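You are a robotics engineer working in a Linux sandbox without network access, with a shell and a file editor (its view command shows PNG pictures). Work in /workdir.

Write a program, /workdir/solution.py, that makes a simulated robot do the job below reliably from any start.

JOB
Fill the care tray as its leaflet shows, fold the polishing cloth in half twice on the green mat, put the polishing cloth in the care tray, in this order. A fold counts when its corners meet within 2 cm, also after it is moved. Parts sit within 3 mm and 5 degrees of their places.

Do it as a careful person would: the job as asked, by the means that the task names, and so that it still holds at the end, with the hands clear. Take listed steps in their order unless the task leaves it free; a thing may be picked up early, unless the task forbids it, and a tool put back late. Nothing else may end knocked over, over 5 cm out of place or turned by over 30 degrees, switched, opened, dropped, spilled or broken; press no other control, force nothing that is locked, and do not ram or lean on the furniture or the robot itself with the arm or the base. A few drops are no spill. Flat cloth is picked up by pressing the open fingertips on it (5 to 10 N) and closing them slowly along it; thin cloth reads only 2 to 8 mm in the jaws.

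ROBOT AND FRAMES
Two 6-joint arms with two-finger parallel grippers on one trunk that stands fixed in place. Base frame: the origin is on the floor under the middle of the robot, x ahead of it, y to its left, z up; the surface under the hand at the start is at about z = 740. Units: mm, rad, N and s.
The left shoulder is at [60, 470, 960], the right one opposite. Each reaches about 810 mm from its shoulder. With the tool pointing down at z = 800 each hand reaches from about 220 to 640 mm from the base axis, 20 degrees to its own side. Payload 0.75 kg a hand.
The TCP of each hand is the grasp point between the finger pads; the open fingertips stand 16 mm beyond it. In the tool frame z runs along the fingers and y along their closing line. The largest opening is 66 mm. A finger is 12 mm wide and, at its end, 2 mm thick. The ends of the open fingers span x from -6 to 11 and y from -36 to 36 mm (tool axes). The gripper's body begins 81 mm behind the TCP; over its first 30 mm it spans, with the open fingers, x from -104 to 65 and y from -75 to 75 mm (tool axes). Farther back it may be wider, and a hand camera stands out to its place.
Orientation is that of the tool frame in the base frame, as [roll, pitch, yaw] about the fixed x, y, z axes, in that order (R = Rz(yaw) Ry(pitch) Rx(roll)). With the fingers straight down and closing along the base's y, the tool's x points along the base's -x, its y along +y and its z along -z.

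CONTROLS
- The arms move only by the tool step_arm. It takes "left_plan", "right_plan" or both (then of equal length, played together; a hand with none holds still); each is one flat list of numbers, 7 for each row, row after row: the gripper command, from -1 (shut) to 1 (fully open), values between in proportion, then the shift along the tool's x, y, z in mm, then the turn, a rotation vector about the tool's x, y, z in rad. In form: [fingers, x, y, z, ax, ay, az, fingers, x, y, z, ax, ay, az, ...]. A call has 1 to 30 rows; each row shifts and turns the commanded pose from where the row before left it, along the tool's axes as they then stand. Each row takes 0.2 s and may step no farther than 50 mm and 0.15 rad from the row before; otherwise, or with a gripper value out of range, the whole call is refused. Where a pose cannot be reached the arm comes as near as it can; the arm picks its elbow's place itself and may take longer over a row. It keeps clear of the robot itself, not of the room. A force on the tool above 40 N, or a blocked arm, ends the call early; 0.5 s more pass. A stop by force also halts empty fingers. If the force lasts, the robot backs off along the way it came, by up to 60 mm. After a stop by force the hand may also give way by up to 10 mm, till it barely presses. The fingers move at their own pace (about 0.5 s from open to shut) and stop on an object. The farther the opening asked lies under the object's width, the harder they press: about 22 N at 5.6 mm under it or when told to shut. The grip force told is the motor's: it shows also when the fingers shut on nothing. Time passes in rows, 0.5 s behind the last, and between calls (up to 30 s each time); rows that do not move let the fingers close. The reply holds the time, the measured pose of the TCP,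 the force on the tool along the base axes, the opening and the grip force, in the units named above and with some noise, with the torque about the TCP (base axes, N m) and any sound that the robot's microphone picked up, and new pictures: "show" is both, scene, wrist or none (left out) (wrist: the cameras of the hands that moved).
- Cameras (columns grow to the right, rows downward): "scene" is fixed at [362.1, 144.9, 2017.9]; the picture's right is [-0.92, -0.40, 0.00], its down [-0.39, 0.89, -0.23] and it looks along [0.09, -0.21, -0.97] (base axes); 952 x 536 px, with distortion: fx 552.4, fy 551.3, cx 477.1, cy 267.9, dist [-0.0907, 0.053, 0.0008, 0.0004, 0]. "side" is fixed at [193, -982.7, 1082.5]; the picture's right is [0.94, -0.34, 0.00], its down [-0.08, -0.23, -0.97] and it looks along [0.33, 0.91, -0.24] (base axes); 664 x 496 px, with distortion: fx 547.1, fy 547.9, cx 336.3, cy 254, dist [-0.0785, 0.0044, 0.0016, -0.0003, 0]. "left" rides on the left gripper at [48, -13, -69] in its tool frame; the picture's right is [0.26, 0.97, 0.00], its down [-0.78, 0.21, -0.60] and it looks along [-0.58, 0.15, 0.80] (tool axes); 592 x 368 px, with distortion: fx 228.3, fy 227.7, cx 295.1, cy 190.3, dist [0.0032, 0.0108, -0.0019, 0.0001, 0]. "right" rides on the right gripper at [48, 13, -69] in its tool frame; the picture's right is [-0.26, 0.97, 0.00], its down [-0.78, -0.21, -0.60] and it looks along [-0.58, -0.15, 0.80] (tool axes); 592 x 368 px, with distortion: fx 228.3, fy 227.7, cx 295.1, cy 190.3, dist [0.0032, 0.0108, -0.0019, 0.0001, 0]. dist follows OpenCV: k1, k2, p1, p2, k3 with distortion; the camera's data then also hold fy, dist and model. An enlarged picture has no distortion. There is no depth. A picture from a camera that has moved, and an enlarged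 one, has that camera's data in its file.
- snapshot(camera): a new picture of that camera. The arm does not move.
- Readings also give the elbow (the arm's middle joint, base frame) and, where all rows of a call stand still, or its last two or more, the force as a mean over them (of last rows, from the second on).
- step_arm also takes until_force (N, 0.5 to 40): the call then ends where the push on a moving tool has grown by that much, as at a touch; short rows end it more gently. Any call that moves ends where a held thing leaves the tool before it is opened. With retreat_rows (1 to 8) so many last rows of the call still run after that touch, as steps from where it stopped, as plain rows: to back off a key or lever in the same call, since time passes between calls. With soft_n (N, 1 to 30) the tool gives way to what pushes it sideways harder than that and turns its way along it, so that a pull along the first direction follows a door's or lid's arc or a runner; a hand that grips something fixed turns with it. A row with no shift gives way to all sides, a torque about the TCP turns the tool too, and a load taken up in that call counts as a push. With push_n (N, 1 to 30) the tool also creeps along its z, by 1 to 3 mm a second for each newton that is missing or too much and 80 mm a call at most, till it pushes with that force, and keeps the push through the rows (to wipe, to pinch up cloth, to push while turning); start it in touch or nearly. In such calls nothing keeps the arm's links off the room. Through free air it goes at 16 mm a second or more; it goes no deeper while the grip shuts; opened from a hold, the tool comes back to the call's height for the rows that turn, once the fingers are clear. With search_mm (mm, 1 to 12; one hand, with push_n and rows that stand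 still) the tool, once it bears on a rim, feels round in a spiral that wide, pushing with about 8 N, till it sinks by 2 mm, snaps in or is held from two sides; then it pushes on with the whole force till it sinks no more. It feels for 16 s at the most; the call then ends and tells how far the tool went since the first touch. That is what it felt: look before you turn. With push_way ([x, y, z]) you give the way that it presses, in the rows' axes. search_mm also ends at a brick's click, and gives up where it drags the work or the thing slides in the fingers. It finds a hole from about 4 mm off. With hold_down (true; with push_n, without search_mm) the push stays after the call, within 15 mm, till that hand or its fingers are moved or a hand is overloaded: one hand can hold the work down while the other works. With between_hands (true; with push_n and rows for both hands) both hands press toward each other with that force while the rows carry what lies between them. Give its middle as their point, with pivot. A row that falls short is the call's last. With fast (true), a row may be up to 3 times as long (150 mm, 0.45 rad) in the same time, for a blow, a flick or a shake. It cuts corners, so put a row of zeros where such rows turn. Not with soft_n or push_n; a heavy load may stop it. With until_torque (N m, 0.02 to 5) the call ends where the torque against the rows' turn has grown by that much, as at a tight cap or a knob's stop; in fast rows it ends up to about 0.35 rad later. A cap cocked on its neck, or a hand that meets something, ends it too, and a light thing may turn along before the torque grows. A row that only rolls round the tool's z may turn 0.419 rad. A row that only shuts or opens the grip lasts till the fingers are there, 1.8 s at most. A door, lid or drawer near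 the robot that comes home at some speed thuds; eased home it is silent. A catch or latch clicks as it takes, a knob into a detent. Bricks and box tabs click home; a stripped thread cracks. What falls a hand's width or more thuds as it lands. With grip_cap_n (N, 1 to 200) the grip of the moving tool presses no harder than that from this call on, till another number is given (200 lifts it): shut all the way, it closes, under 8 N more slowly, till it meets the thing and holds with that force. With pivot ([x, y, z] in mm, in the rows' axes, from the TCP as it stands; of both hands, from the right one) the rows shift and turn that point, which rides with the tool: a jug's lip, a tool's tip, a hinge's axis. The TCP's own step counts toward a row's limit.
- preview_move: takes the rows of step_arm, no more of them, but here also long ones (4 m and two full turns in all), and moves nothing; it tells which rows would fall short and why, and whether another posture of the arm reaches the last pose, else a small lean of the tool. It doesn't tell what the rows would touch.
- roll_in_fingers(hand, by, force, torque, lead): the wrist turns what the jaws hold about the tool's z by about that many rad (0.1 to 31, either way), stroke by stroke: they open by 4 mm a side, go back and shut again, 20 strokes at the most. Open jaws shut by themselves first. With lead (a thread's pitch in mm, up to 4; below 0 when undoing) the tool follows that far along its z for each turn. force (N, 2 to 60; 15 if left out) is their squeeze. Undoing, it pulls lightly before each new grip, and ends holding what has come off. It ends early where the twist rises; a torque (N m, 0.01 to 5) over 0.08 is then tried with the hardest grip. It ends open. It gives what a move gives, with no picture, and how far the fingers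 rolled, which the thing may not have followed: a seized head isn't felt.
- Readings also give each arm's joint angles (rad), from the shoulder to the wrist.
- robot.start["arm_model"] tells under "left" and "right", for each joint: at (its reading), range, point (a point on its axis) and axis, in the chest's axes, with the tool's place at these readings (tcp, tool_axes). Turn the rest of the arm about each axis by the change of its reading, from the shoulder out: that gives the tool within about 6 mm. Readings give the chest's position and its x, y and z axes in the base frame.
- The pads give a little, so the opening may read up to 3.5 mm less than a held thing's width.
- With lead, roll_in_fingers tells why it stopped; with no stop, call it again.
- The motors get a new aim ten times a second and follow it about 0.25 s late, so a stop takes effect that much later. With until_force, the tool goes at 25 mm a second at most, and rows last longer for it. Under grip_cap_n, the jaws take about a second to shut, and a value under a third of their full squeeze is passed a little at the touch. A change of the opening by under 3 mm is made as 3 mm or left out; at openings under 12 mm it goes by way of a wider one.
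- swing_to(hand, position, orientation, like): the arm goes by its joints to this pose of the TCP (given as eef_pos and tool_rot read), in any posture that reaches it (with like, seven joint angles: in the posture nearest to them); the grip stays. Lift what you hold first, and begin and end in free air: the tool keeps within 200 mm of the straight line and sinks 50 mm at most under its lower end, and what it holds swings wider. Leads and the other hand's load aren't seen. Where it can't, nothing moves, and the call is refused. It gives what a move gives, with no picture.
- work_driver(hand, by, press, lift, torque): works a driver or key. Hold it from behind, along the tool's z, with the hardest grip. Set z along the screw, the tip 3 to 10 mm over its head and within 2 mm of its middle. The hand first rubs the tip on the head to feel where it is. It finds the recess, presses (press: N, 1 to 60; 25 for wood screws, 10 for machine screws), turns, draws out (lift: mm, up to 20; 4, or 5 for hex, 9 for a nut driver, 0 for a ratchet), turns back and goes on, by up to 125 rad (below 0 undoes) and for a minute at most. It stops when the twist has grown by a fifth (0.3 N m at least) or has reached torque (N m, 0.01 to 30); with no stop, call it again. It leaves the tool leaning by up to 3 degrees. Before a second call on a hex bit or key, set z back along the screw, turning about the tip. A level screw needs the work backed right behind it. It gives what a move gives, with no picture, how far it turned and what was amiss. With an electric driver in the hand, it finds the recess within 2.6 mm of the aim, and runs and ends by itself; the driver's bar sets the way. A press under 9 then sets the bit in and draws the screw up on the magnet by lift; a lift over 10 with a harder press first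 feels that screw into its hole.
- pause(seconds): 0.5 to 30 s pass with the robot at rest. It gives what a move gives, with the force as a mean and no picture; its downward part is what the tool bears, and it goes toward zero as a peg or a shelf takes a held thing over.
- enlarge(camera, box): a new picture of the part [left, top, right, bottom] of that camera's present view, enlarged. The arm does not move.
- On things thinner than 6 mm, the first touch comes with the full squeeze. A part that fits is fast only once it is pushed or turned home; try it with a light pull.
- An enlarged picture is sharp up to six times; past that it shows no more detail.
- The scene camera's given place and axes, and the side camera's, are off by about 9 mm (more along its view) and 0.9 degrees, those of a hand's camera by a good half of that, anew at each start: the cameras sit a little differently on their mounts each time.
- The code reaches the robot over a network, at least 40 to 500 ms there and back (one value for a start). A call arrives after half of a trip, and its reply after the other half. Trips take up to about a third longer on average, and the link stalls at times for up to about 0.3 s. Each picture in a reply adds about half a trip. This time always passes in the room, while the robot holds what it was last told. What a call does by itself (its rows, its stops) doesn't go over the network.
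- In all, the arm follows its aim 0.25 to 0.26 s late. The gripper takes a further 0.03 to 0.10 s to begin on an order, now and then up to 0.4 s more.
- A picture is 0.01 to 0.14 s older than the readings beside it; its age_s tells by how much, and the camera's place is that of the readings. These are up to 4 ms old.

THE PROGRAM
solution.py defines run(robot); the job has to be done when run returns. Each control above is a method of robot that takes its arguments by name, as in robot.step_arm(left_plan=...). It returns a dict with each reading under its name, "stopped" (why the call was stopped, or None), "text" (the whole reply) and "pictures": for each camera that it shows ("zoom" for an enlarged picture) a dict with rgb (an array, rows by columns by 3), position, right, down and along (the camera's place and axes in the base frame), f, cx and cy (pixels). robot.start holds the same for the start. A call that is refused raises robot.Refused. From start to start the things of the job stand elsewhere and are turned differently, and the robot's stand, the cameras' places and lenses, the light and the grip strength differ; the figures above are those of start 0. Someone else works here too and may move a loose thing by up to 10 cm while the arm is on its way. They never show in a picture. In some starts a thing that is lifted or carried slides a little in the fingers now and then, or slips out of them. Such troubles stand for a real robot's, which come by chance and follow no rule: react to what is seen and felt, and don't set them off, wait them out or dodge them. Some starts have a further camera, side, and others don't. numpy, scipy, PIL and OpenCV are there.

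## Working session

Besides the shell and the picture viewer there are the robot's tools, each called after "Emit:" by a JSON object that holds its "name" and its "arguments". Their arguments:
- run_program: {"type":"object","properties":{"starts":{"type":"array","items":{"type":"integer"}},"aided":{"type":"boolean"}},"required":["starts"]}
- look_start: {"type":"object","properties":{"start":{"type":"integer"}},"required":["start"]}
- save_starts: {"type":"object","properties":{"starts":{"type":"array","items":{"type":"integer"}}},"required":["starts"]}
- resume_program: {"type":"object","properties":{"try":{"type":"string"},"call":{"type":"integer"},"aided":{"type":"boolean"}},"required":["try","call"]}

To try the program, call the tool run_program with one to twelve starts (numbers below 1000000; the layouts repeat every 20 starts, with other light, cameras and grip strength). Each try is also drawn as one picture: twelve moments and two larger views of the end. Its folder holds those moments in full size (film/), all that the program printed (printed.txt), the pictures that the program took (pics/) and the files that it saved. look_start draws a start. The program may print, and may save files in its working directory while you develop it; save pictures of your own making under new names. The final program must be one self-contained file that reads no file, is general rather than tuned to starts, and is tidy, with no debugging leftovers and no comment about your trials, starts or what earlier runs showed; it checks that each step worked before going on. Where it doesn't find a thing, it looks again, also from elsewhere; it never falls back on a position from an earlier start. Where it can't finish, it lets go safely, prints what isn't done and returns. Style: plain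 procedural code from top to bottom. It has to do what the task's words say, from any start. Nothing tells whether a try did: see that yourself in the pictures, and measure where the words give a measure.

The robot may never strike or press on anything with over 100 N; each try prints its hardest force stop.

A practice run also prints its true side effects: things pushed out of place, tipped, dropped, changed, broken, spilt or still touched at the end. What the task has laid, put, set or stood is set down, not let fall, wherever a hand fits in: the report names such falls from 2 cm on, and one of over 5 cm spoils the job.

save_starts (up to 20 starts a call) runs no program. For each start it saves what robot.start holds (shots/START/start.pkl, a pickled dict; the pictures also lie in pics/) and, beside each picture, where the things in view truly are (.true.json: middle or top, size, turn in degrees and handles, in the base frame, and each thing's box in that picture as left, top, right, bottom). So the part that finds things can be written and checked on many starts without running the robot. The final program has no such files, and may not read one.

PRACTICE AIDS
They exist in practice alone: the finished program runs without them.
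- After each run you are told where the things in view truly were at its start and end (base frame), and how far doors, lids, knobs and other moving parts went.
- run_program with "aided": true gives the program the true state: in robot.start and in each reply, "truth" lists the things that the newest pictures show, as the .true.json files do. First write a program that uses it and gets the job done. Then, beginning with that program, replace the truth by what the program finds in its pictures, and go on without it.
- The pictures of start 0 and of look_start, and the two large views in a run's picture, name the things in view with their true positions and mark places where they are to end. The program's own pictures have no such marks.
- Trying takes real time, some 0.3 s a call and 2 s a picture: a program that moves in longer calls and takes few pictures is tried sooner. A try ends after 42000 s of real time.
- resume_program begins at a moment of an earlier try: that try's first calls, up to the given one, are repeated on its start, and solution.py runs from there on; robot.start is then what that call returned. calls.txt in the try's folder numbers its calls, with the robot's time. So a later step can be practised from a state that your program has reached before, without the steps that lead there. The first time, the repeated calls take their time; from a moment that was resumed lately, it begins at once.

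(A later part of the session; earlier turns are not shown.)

View /workdir/v/a.png

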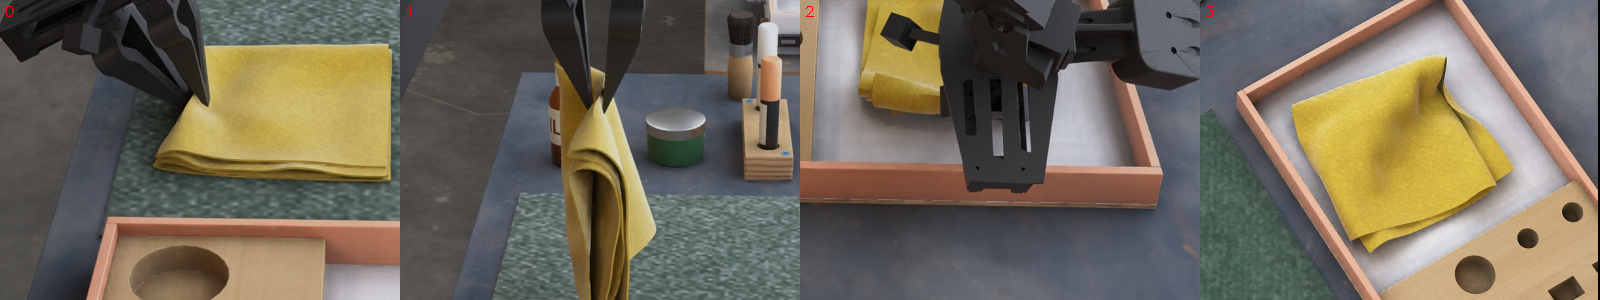

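```bash
cd /workdir && wc -l s*.py && cat s6_cloth.py
```

```text
   140 s0_head.py
   210 s1_arm.py
   291 s2_eye.py
   134 s3_survey.py
   202 s4_parts_eye.py
   452 s5_parts.py
   224 s6_cloth.py
  1753 solution.py
  3406 total
# ---------------------------------------------------------------- seeing the cloth

def cloth_points(w, view, middle, half, step):
    """The points of a level grid that the cloth covers in this picture."""
    grid = ground_grid(middle, half, step, bench_z(w) + CLOTH_TOP)
    patch = ndimage.binary_opening(is_yellow(colours_at(view, grid)), np.ones((3, 3)))
    return grid[ndimage.binary_fill_holes(largest_patch(ndimage.binary_closing(patch, iterations=round(5 / step))))]


def see_cloth(w):
    """The corners of the cloth's outline (near left, near right, far right, far left), and its area."""
    for hand in HANDS:
        park(w, hand)
    points = cloth_points(w, look(w, "scene"), mat_pose(w)[:3, 3], (350, 600), 3)
    if len(points) < 300:
        raise Setback("the cloth was not found")
    middle, half = (points.min(0) + points.max(0)) / 2, np.ptp(points, axis=0)[:2] / 2 + 25
    points = cloth_points(w, look(w, "scene", ground_grid(middle, half, 20, middle[2]).reshape(-1, 3)), middle, half, 0.7)
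    yaw = wrap(np.radians(cv2.minAreaRect(points[:, :2].astype(np.float32))[2]), np.pi / 2)
    corners = np.array([points[(points @ heading(yaw + np.radians(angle))).argmax()] for angle in (135, -135, -45, 45)])
    note('   cloth', carry(np.linalg.inv(mat_pose(w)), corners)[:, :2].round().astype(int).tolist(), 'area', round(len(points) * 0.49 / 100))
    return corners, points


def on_outline(points, spot, inward):
    """This spot, moved along `inward` onto the cloth's outermost edge."""
    near = points[np.abs((points - spot) @ np.cross(UP, inward)) < 10]
    return spot + inward * ((near - spot) @ inward).min()


# ---------------------------------------------------------------- gripping the cloth

def can_follow(w, hand, poses, gap):
    """Whether the arm can pass through these poses with the hand's body clear of everything."""
    points = hand_points(gap)
    body = points[points[:, 2] < -20]
    way = [nudged(a, difference(b, a) * share) for a, b in zip(poses, poses[1:]) for share in np.linspace(0, 1, 8)]
    return (within_reach(w, hand, poses[0]) and all(reach_to_spare(w, hand, pose, True) > 12 for pose in way)
            and all(room_around(w, carry(pose, body)) > 7 for pose in way[::2]))


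def press_way(w, hand, pose):
    """The way to press, in the hand's axes: down and a little toward the shoulder, or the soft arm would skid outward."""
    return unit(-UP - 0.45 * heading(bearing(pose[:3, 3] - w.arms[hand].shoulder))) @ pose[:3, :3]


def gather(w, hand, pose_at, opening, force):
    """Press the open fingertips on the cloth and shut them slowly. `pose_at` gives the pose for each opening."""
    arm, first = w.arms[hand], pose_at(opening)
    arm.gap = opening
    travel(w, hand, shifted(first, UP * 16))
    for attempt in range(3):
        glide(w, {hand: [shifted(first, UP * 5)]}, 4)
        miss = carry(np.linalg.inv(first), true_pose(w, hand)[:3, 3] - UP * 5)
        if np.abs(miss[:2]).max() < 2.5 or attempt == 2:
            break
        glide(w, {hand: [shifted(first, UP * 35), shifted(first, UP * 16)]}, 8)
    glide(w, {hand: [shifted(first, -UP * 5)]}, 3, until_force=4)
    touch, gaps = true_pose(w, hand), np.linspace(opening, 9, int((opening - 5) / 3.4))
    sweep, way = unit(difference(pose_at(0), first)[:3] * [1, 1, 0]), [float(value) for value in press_way(w, hand, first)]
    track = [shifted(nudged(touch, difference(pose_at(gap), first)), sweep * np.interp(opening - gap, (0, 7, 40), (0, getattr(w, 'over', 3), getattr(w, 'over', 3)))) for gap in gaps]
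    play(w, {hand: track}, {hand: gaps}, push_n=force, push_way=way)
    for series in ([9] * 4 + [0, 0], [6, 0, 0], [6, 0, 0]):
        set_gap(w, {hand: series}, push_n=1.0, push_way=way)
        if w.reading[hand + "_finger_force"] > 17:
            break
    gap = w.reading[hand + "_finger_gap"]
    note('   shut', (touch - first)[:3, 3].round(), (true_pose(w, hand) - pose_at(0))[:3, 3].round(), gap, round(w.reading[hand + '_finger_force']))
    if gap < 1.2:
        set_gap(w, {hand: [opening] * 2})
        raise Setback(f"the {hand} hand did not get the cloth")
    arm.load = gap
    return gap


def drag(w, moves):
    """Press shut fingertips on the cloth and slide them. `moves` gives each hand's spot and shift."""
    for hand, (spot, shift) in moves.items():
        poses = (frame([*spot[:2], bench_z(w) + CLOTH_TOP], hand_axes(bearing(spot - w.arms[hand].shoulder), lean))
                 for lean in np.radians([10, 18, 26, 34, 42]))
        pose = next((pose for pose in poses if can_follow(w, hand, [pose, shifted(pose, shift)], 4)), None)
        if pose is None:
            raise Setback(f"the {hand} hand cannot reach that part of the cloth")
        w.arms[hand].gap = 4.0
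        travel(w, hand, shifted(pose, UP * 16))
        glide(w, {hand: [shifted(pose, UP * 6)]}, 4)
        glide(w, {hand: [shifted(pose, -UP * 5)]}, 3, until_force=3)
    starts = {hand: true_pose(w, hand) for hand in moves}
    count = 2 + int(max(np.linalg.norm(shift) for _, shift in moves.values()) / 6)
    way = np.mean([press_way(w, hand, pose) for hand, pose in starts.items()], axis=0)
    play(w, {hand: [shifted(starts[hand], share * moves[hand][1]) for share in np.r_[np.linspace(0, 1, count), 1]] for hand in moves},
         push_n=4.0, push_way=[float(value) for value in way])
    glide(w, {hand: [shifted(true_pose(w, hand), UP * 40)] for hand in moves}, 12)


def sweeping(edge, inward, axes, depth, thickness):
    """The pose for each opening when one fingertip pins the layers that deep and the other sweeps their edge in.

    The hand tilts more and more, so that the sweeping tip stays on the mat."""
    def pose_at(gap):
        gap = max(gap, 6 + 1.2 * thickness)
        tilt = turn(np.cross(inward, UP) * np.arcsin(thickness / gap))
        pin = edge + inward * depth + UP * (MAT_TOP + thickness - CLOTH_TOP)
        return frame(pin - tilt @ inward * gap / 2, tilt @ axes)
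    return pose_at


def release(w, hands, opening, back):
    """Open the fingers only a little, so that the layers stay, and draw them back along themselves."""
    set_gap(w, {hand: np.linspace(8, opening, 5) for hand in hands})
    glide(w, {hand: [shifted(true_pose(w, hand), back(true_pose(w, hand)))] for hand in hands}, 12)


# ---------------------------------------------------------------- folding

def fold_first(w):
    """Pinch both ends of the middle line, lift till the halves hang together, and lay them down toward the robot."""
    corners, points = see_cloth(w)
    middles = {"left": corners[[0, 3]].mean(0), "right": corners[[1, 2]].mean(0)}
    across = unit(middles["left"] - middles["right"])
    half = np.linalg.norm(corners[[0, 1]] - corners[[3, 2]], axis=1).mean() / 2 - PINCH_INSET + 5

    def way(hand, shift, first_lean, last_lean):
        side = SIDE[hand]
        grip = frame(middles[hand] - side * PINCH_INSET * across + np.cross(across, UP) * getattr(w, 'off', 0), hand_axes(bearing(-side * across), np.radians(first_lean)))
        poses = [mat_pose(w) @ frame((x, shift + side * (half - ease), z), turn([0, -np.radians(tilt), 0]) @ hand_axes(
            -side * np.pi / 2, np.radians(np.interp(x, (-60, 10), (last_lean, first_lean))))) for x, z, tilt, ease in FIRST_FOLD]
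        return [grip] + poses[:-1] + [poses[-2] @ frame(UP * -45), poses[-1]]

    def best_way(hand, shift):
        leans = sorted((abs(first - 20) + abs(last - 20) + abs(first - last), first, last) for first in range(16, 45, 4) for last in range(4, 29, 4))
        ways = ((price, way(hand, shift, first, last)) for price, first, last in leans)
        return next(((price, poses) for price, poses in ways if can_follow(w, hand, poses, 30)), (np.inf, None))

    plans = {shift: {hand: best_way(hand, shift) for hand in HANDS} for shift in (10, 20, 30)}
    shift = min(plans, key=lambda shift: sum(price for price, _ in plans[shift].values()) + abs(shift - 18) / 2)
    ways = {hand: poses for hand, (_, poses) in plans[shift].items()}
    if None in ways.values():
        raise Stuck("the cloth is out of reach")
    note('fold 1: shift', shift, 'leans', [round(np.degrees(np.arcsin(abs(ways[h][k][1, 2])))) for h in HANDS for k in (1, -1)], 'half', round(half, 1))
    for hand in HANDS:
        for opening in (37.0, 41.0, 46.0):
            try:
                gather(w, hand, lambda gap: ways[hand][0], opening, 9.0)
                break
            except Setback:
                note('   pinch failed', opening)
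    glide(w, {hand: [shifted(true_pose(w, hand), UP * 90), ways[hand][1]] for hand in HANDS}, 15)
    note('   hang', np.linalg.norm((true_pose(w, 'left') - true_pose(w, 'right'))[:3, 3]).round(1), [w.reading[h + k] for h in HANDS for k in ('_finger_gap', '_finger_force')])
    _hang(w)
    glide(w, {hand: ways[hand][1:6] for hand in HANDS}, 12)
    glide(w, {hand: ways[hand][6:7] for hand in HANDS})
    set_gap(w, {hand: np.linspace(8, 22, 4) for hand in HANDS})
    glide(w, {hand: [true_pose(w, hand) @ frame(UP * -45), ways[hand][-1]] for hand in HANDS}, 15)


def fold_second(w):
    """Sweep up the middle of the left edge, both layers, and carry it over to the right one."""
    corners, points = see_cloth(w)
    _judge(w, 'FOLD1')
    inward = unit(corners[2] - corners[3])
    edge = on_outline(points, corners[[0, 3]].mean(0), inward)
    yaw, length = bearing(inward) + np.pi / 2, 2 * (corners[[2, 3]].mean(0) - edge) @ inward

    def way(lean):
        steps = [(50, 60, 2), (120, 120, 9), (195, 80, 17), (length - 22, 20, 26)]
        return [sweeping(edge, inward, hand_axes(yaw, lean), 30, 4.0)] + [
            frame(edge + along * inward + UP * z, hand_axes(yaw, lean, -np.radians(tilt))) for along, z, tilt in steps]

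    plans = [(hand, way(lean)) for lean in np.radians([0, 8, 15, 22, 30, 38]) for hand in HANDS]
    plans = [(hand, poses) for hand, poses in plans if can_follow(w, hand, [poses[0](38), poses[0](0)] + poses[1:], 38)]
    if not plans:
        raise Stuck("the folded cloth is out of reach")
    hand, (pose_at, *poses) = plans[0]
    note('fold 2:', hand, 'lean', np.degrees(np.arcsin(poses[0][0, 2])).round())
    gather(w, hand, pose_at, 38.0, 6.0)
    skid = (true_pose(w, hand) - pose_at(0))[:3, 3] @ heading(yaw) * heading(yaw)
    poses = [shifted(pose, skid) for pose in poses]
    glide(w, {hand: poses[:1]}, 12)
    glide(w, {hand: poses[1:3]}, 12)
    glide(w, {hand: poses[3:]}, 12)
    note('   laid', (true_pose(w, hand) - poses[-1])[:3, 3], w.reading[hand + '_finger_gap'])
    _film(w, hand)
    release(w, [hand], 40, lambda pose: UP * 80)


def stow_cloth(w, mode, depth, thick, share, flip):
    """Sweep up all four layers at their open side, let them hang over the bay and lay them down in it."""
    corners, points = see_cloth(w)
    _judge(w, 'FOLD2')
    follow_tray(w)
    hand = "right"
    first, second = corners[{'side': [2, 1], 'far': [2, 3], 'near': [1, 0], 'loop': [3, 0]}[mode]]
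    edge, inward = first + (second - first) * share, unit(np.cross(UP, second - first))
    inward *= np.sign(inward @ (corners.mean(0) - edge))
    edge = on_outline(points, edge, inward)
    yaw = wrap(bearing(inward) - np.pi / 2 - 0.6, np.pi) + 0.6
    drag = np.sign(inward @ heading(yaw + np.pi / 2)) * (1 if flip else -1)
    aside = (edge - corners.mean(0)) @ heading(yaw)

    def way(lean):
        axes = hand_axes(yaw, lean)
        steps = [(-62, 175, 0), (-65, 125, 10), (-22, 80, 22), (15, 38, 30), (40, 14, 30)]
        lifts = [frame(edge + along * inward + UP * z, axes) for along, z in ((50, 80), (70, 170))]
        return [sweeping(edge, inward, axes, depth, thick)] + lifts + [
            tray_pose(w) @ frame((BAY_MIDDLE[0] + aside, drag * y, TRAY_FLOOR + z), hand_axes(0, lean, -drag * np.radians(tilt)))
            for y, z, tilt in steps]

    plans = [way(lean) for lean in np.radians([0, 8, 15, 22, 30, 38])]
    plans = [poses for poses in plans if can_follow(w, hand, [poses[0](depth + 8), poses[0](0)] + poses[1:], 26)]
    if not plans:
        raise Stuck("the folded cloth is out of reach")
    pose_at, *poses = plans[0]
    note('carry:', mode, depth, thick, share, flip, 'lean', np.degrees(np.arccos(-poses[0][2, 2])).round())
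    gather(w, hand, pose_at, float(depth + 8), 6.0); _film(w, hand)
    glide(w, {hand: poses[:2]}, 12); _film(w, hand)
    glide(w, {hand: poses[2:3]}, 20)
    note('   over', w.reading[hand + '_finger_gap'])
    glide(w, {hand: poses[3:]}, 10); _film(w, hand)
    release(w, [hand], 26, lambda pose: -50 * pose[:3, 2])
    see_cloth(w)
    _judge(w, 'BAY')
```

```bash
cd /workdir && cat s0_head.py s1_arm.py
```

```text
"""Fill the care tray, fold the polishing cloth twice and lay it in the tray.

Lengths are in mm. A pose is a 4 x 4 matrix in the base frame. A hand's pose is that of its
tip frame: the tool's axes, with the origin midway between the two fingertips.
"""
import re
from types import SimpleNamespace

import cv2
import numpy as np
from scipy import ndimage
from scipy.spatial.transform import Rotation

HANDS = ("left", "right")
SIDE = {"left": 1, "right": -1}
UP = np.array([0.0, 0.0, 1.0])
ANY_TURN = np.radians(np.arange(0, 360, 15))

# The robot.
TIP = np.array([3.8, 0.0, 16.0])            # the tip frame's origin, from the TCP
OPEN = 66.0
HAND_BODY = [((-30, 30), (-75, 75), (-97, -108)), ((38, 66), (-32, 32), (-76, -100)), ((-110, -30), (-40, 40), (-112, -123))]
MOVING_JOINTS = [0, 1, 3, 4, 5, 6]
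FRICTION = np.radians([0.14, 0.05, 0.42, 0.18, 0.22, 0.18])     # how far a joint trails its aim,
LOAD_FRICTION = np.radians([0.0, 0.48, 0.0, 0.0, 0.0, 0.0])     # how much more for a lever of 300 mm,
DROOP = np.radians([0.0, 0.62, 0.53, 0.4, 0.4, 0.0])            # and its sag for that lever

# The bench. Heights count from the bench top, places in the tray from the tray's middle.
BENCH_Z = 740.0
MAT_HALF, MAT_TOP, CLOTH_TOP = (175.0, 180.0), 2.0, 3.6
TRAY_HALF, TRAY_TOP, TRAY_FLOOR, TRAY_WALL = (165.0, 106.0), 30.0, 4.0, 6.0
INSERT_TOP, INSERT_END, HOLE_DEPTH = 22.0, -48.0, 16.0
BAY_MIDDLE = (56.0, 0.0)
CLEARANCE = 0.7
PINCH_INSET = 22.0                          # how far inside its side edges the flat cloth is pinched
FIRST_FOLD = [(10, 155, 0, 0), (0, 125, 10, 0), (-60, 75, 30, 0), (-110, 30, 40, 0), (-145, 12, 40, 0), (-145, 12, 40, 4), (-150, 130, 0, -10)]

# The parts, in the leaflet's order. Round ones are stacks of (colour, from height, to height,
# lower radius, upper radius); the sticks are boxes. "hole" is the place shown on the leaflet,
# "width" what goes into that hole, and "grips" the heights at which the fingertips may hold.
PARTS = {
    "polish tin": dict(hole=(-121, 66), width=50, height=36, grips=(31,), stack=[
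        ("green", 0, 26, 25, 25), ("grey", 26, 35, 25.5, 25.5), ("white", 35, 35.1, 25.5, 25.5)]),
    "wax brush": dict(hole=(-136, 4), width=24, height=82, grips=(34, 50), stack=[
        ("wood", 0, 30, 10.8, 12), ("wood", 30, 44, 12, 11), ("grey", 44, 56, 11, 11),
        ("black", 56, 76, 10, 13.3), ("black", 76, 82, 13.3, 10.5)]),
    "oil bottle": dict(hole=(-73, 20), width=32, height=88.4, grips=(42, 54), stack=[
        ("amber", 0, 3, 14.5, 16), ("amber", 3, 60, 16, 16), ("amber", 60, 72, 16, 9.5),
        ("white", 72, 87.4, 9.7, 9.7), ("white", 87.4, 88.4, 9.7, 8.7)]),
    "beech pen": dict(hole=(-69, -35), width=16, height=96, grips=(48, 74), stack=[
        ("labelled", 0, 62, 8, 8), ("beech", 62, 94.5, 8.5, 8.5), ("beech", 94.5, 96, 8.5, 7.6)]),
    "white pen": dict(hole=(-69, -80), width=16, height=96, grips=(48, 74), stack=[
        ("labelled", 0, 62, 8, 8), ("white", 62, 94.5, 8.5, 8.5), ("white", 94.5, 96, 8.5, 7.6)]),
    "beech stick": dict(hole=(-124, -36), box=(8, 12), width=24, height=60, grips=(40, 51), colour="beech"),
    "white stick": dict(hole=(-124, -80), box=(8, 12), width=24, height=60, grips=(40, 51), colour="white"),
}
STAND = dict(box=(20, 60), height=22, colour="wood")

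# Colours as (brightness, red over green, blue over green) in logs, against the mat, and their spread.
COLOURS = {
    "white": ((0.38, 0.24, 0.07), (0.2, 0.05, 0.06)), "beech": ((0.16, 0.56, -0.19), (0.26, 0.085, 0.08)),
    "amber": ((-0.25, 0.64, -0.25), (0.2, 0.11, 0.18)), "wood": ((0.1, 0.4, -0.17), (0.26, 0.045, 0.06)),
    "black": ((-0.36, 0.32, 0.05), (0.25, 0.05, 0.06)), "green": ((-0.28, -0.11, -0.05), (0.18, 0.1, 0.07)),
}

# Where the unknowns lie in the vector that the pictures refine.
MAT, TRAY, SCENE = slice(0, 4), slice(4, 7), slice(7, 13)
ARM = {"left": slice(13, 37), "right": slice(37, 61)}
UNKNOWNS = 61
SLACK_SPREAD = np.r_[[0.5] * 3, np.radians([0.12] * 3)]


class Stuck(Exception):
    """The job cannot go on."""


class Setback(Exception):
    """A step did not work: lift the hands, look again and repeat it."""


# ---------------------------------------------------------------- geometry

def turn(vector):
    return cv2.Rodrigues(np.asarray(vector, float))[0]


def turn_of(matrix):
    return Rotation.from_matrix(matrix).as_rotvec()


def frame(place, axes=None):
    pose = np.eye(4)
    pose[:3, 3] = place
    if axes is not None:
        pose[:3, :3] = axes
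    return pose


def carry(pose, points):
    return np.asarray(points, float) @ pose[:3, :3].T + pose[:3, 3]


def shifted(pose, shift):
    return frame(pose[:3, 3] + shift, pose[:3, :3])


def nudged(pose, twist):
    return frame(pose[:3, 3] + twist[:3], turn(twist[3:]) @ pose[:3, :3])


def difference(pose, start):
    return np.r_[pose[:3, 3] - start[:3, 3], turn_of(pose[:3, :3] @ start[:3, :3].T)]


def heading(angle):
    return np.array([np.cos(angle), np.sin(angle), 0.0])


def bearing(vector):
    return np.arctan2(vector[1], vector[0])


def wrap(angle, period=2 * np.pi):
    return (angle + period / 2) % period - period / 2


def unit(vectors):
    return vectors / (np.linalg.norm(vectors, axis=-1, keepdims=True) + 1e-12)


def squared_up(matrix):
    u, _, v = np.linalg.svd(matrix)
    return u @ v


def hand_axes(yaw, lean=0.0, side_lean=0.0):
    """Fingers down, the camera looking toward yaw; a lean swings the fingertips that way."""
    return turn(UP * yaw) @ turn([side_lean, 0, 0]) @ turn([0, -lean, 0]) @ np.diag([-1.0, 1.0, -1.0])


# ---------------------------------------------------------------- the arms

def make_arm(start, hand):
    model = start["arm_model"][hand]
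    chest = frame(start["chest position"], squared_up(np.array(start["chest axes"]).T))
    tool = chest @ frame(model["tcp"], squared_up(np.array(model["tool_axes"]).T))
    points = carry(chest, model["point"])[MOVING_JOINTS]
    return SimpleNamespace(
        at=np.array(model["at"])[MOVING_JOINTS], limits=np.array(model["range"])[MOVING_JOINTS],
        points=points, axes=unit(np.array(model["axis"])[MOVING_JOINTS] @ chest[:3, :3].T),
        tip=tool @ frame(TIP), shoulder=points[1], lead=np.zeros(6), gap=OPEN, lens=None, last_look=None,
        holds=None, held=None, load=0.0)


def chain(arm, joints):
    """The tip's pose at these joint angles, with each joint's point and axis."""
    pose, points, axes = np.eye(4), [], []
    for point, axis, angle in zip(arm.points, arm.axes, joints - arm.at):
        points.append(carry(pose, point))
        axes.append(pose[:3, :3] @ axis)
        rotation = turn(axis * angle)
        pose = pose @ frame(point - rotation @ point, rotation)
    return pose @ arm.tip, np.array(points), np.array(axes)


def joint_twists(pose, points, axes):
    return np.vstack([np.cross(axes, pose[:3, 3] - points).T, axes.T])


def levers(pose, points, axes):
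    """The lever of the weight about each joint, in units of 300 mm."""
    weights = np.array([points[4]] * 3 + [pose[:3, 3]] * 3)
    return (np.cross(weights - points, -UP) * axes).sum(1) / 300


def solve_joints(arm, goal, joints, true_pose=None):
    scale = np.array([1, 1, 1, 200, 200, 200.0])
    for _ in range(25):
        pose, points, axes = chain(arm, joints)
        error = difference(goal, true_pose(joints) if true_pose else pose) * scale
        if np.abs(error).max() < 0.01:
            break
        twists = joint_twists(pose, points, axes) * scale[:, None]
        step = np.linalg.solve(twists.T @ twists + 25 * np.eye(6), twists.T @ error)
        joints = joints + step * min(1, 0.4 / np.abs(step).max())
    return joints


def read_pose(w, hand):
    axes = Rotation.from_euler("xyz", w.reading[hand + "_tool_rot"]).as_matrix()
    return frame(w.reading[hand + "_eef_pos"], axes) @ frame(TIP)


def read_joints(w, hand):
    return solve_joints(w.arms[hand], read_pose(w, hand), np.array(w.reading[hand + "_joint angles"])[MOVING_JOINTS])


def true_pose(w, hand, joints=None):
    """Where the tip really is at these readings, by the errors that the pictures have shown."""
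    arm, errors = w.arms[hand], w.state[ARM[hand]]
    joints = read_joints(w, hand) if joints is None else joints
    bend = np.r_[0, errors[6:8], 0, errors[8], 0] * levers(*chain(arm, joints))
    pose = shifted(chain(arm, joints + errors[:6] + bend)[0], errors[9:12])
    return nudged(pose @ nudged(np.eye(4), errors[12:18]), errors[18:24])


def error_twists(w, hand, joints):
    """How the tip's true pose changes with each of that arm's errors."""
    pose, points, axes = chain(w.arms[hand], joints)
    twists = joint_twists(pose, points, axes)
    bends = (twists * levers(pose, points, axes))[:, [1, 2, 4]]
    return np.hstack([twists, bends, np.eye(6)[:, :3], np.kron(np.eye(2), pose[:3, :3]), np.eye(6)])


def reach_to_spare(w, hand, pose, twisted=False):
    """How far the arm is from being stretched out at this pose; -1 if its wrist could not take it.

    The forearm may roll by more than a right angle only if `twisted` allows it."""
    arm = w.arms[hand]
    upper, fore, tool = np.linalg.norm(np.diff(np.vstack([arm.points[[1, 2, 4]], arm.tip[:3, 3]]), axis=0), axis=1)
    to_wrist = pose[:3, 3] - tool * pose[:3, 2] - arm.shoulder
    span, out = np.linalg.norm(to_wrist), heading(bearing(to_wrist))
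    if not 190 < span < upper + fore or to_wrist @ out < 150:
        return -1
    slope = np.arcsin(to_wrist[2] / span) - np.arccos((span ** 2 + fore ** 2 - upper ** 2) / (2 * span * fore))
    forearm = out * np.cos(slope) + UP * np.sin(slope)
    hinge, bend = unit(np.cross(forearm, pose[:3, 2])), np.arccos(forearm @ pose[:3, 2])
    least_bend, least_hinge = (0.2, -0.9) if twisted else (0.3, 0)
    fits = least_bend < bend < 1.9 and hinge @ np.cross(UP, out) > least_hinge and hinge @ pose[:3, 1] > -0.88
    return upper + fore - span if fits else -1


def within_reach(w, hand, pose):
    return reach_to_spare(w, hand, pose) > 12


def call(w, control, **arguments):
    reply = getattr(w.robot, control)(**arguments)
    if "left_eef_pos" in reply:
        w.reading = reply
    return reply


def aim_of(arm, joints, lead):
    """The TCP pose to ask for so that the soft joints come to rest at these angles."""
    return chain(arm, joints + lead - DROOP * levers(*chain(arm, joints)))[0] @ frame(-TIP)


def friction(arm, joints):
    return FRICTION + LOAD_FRICTION * np.abs(levers(*chain(arm, joints)))


def joints_for(w, hand, pose, near):
    return solve_joints(w.arms[hand], pose, near, lambda angles: true_pose(w, hand, angles))


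def plan_rows(w, hand, poses, gaps, pressing):
    """Rows that lead the tip through these true poses; for each, the joints' aim and their run one way.

    In free air each joint is aimed ahead by its friction. A pressing hand would only skid from that."""
    arm, joints, rows, states = w.arms[hand], read_joints(w, hand), [], []
    lead, run = arm.lead, np.zeros(6)
    aim = aim_of(arm, joints, lead)
    for pose, gap in zip(poses, gaps):
        following = joints_for(w, hand, pose, joints)
        change, band = following - joints, friction(arm, following)
        lead = lead if pressing else np.clip(lead + 3 * change, -band, band)
        run = np.where(run * change < 0, change, run + change)
        step = np.linalg.inv(aim) @ aim_of(arm, following, lead)
        shift, rotation = step[:3, 3], turn_of(step[:3, :3])
        share = min(1, 49 / (np.linalg.norm(shift) + 1e-9), 0.148 / (np.linalg.norm(rotation) + 1e-9))
        rows += [float(value) for value in (2 * gap / OPEN - 1, *(shift * share), *(rotation * share))]
        aim, joints = aim @ frame(shift * share, turn(rotation * share)), following
        states.append((joints + lead, run, float(gap)))
    return rows, states


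def note_lead(w, hand, aimed, run):
    """A joint that has been running trails its aim by its friction; one that stuck, by what is read."""
    joints = read_joints(w, hand)
    band = friction(w.arms[hand], joints)
    stuck = np.clip(aimed - joints, -1.5 * band, 1.5 * band)
    w.arms[hand].lead = np.where(np.abs(run) > 0.7 * band + np.radians(0.3), np.sign(run) * band, stuck)


def check_grip(w, hand):
    arm = w.arms[hand]
    if w.reading[hand + "_finger_gap"] < 0.4 * arm.load:
        name, arm.holds, arm.load = arm.holds, None, 0.0
        if name:
            w.parts[name] = frame([*(true_pose(w, hand) @ arm.held)[:2, 3], bench_z(w)])
        raise Setback(f"the {name or 'cloth'} slipped out of the {hand} hand")


def play(w, tracks, gaps=None, **options):
    """Move through the poses of each hand's track, one a row. Returns whether a touch ended the move.

    A call that presses begins with a few still rows, in which the push builds up."""
    count, done, pressing = len(next(iter(tracks.values()))), 0, "push_n" in options
    gaps = {hand: np.broadcast_to((gaps or {}).get(hand, w.arms[hand].gap), count) for hand in tracks}
    while done < count:
        size = count - done if count - done <= 30 else min(30, (count - done + 1) // 2)
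        rows = ([done] * 4 * pressing + list(range(done, done + size)))[:30]
        plans = {hand: plan_rows(w, hand, [tracks[hand][k] for k in rows], gaps[hand][rows], pressing) for hand in tracks}
        stopped = call(w, "step_arm", show="none", **{hand + "_plan": plans[hand][0] for hand in plans}, **options)["stopped"]
        row = re.search(r"row (\d+)", stopped or "")
        last = int(np.clip(int(row[1]) if row else len(rows), 1, len(rows))) - 1
        for hand, (_, states) in plans.items():
            aimed, run, w.arms[hand].gap = states[last]
            note_lead(w, hand, aimed, run)
        for hand in tracks:
            check_grip(w, hand)
        if stopped and "left the tool" not in stopped:
            if "until_force" in options:
                return True
            raise Setback(stopped)
        done = rows[last] + 1
    return False


def glide(w, paths, stride=30.0, gaps=None, **options):
    """Go along straight pieces through each hand's list of poses, easing in and out."""
    paths = {hand: [true_pose(w, hand)] + list(poses) for hand, poses in paths.items()}
    steps = {hand: [difference(b, a) for a, b in zip(poses, poses[1:])] for hand, poses in paths.items()}
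    lengths = np.max([[max(np.linalg.norm(step[:3]) / stride, np.linalg.norm(step[3:]) / 0.1, 1e-6) for step in own]
                      for own in steps.values()], axis=0)
    marks = np.r_[0, np.cumsum(lengths)]
    pace = np.ones(int(np.ceil(marks[-1])) + (2 if marks[-1] > 1.5 else 0))
    pace[[0, -1]] = 0.4
    along = np.cumsum(pace) / pace.sum() * marks[-1]
    pieces = np.clip(np.searchsorted(marks, along) - 1, 0, len(lengths) - 1)
    tracks = {hand: [nudged(paths[hand][k], steps[hand][k] * (s - marks[k]) / lengths[k]) for k, s in zip(pieces, along)]
              for hand in paths}
    return play(w, tracks, gaps, **options)


def set_gap(w, gaps, **options):
    """Take each hand's fingers through its list of openings, one a row, while the arms stand still."""
    plans = {hand + "_plan": [float(value) for gap in series for value in (2 * gap / OPEN - 1, 0, 0, 0, 0, 0, 0)]
             for hand, series in gaps.items()}
    if call(w, "step_arm", show="none", **plans, **options)["stopped"]:
        call(w, "step_arm", show="none", **{name: plan[-7:] * 3 for name, plan in plans.items()})
    for hand, series in gaps.items():
        w.arms[hand].gap, w.arms[hand].load = float(series[-1]), 0.0


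def park_pose(w, hand):
    return frame(w.arms[hand].shoulder + [200, 110 * SIDE[hand], 30], hand_axes(0.0))
```

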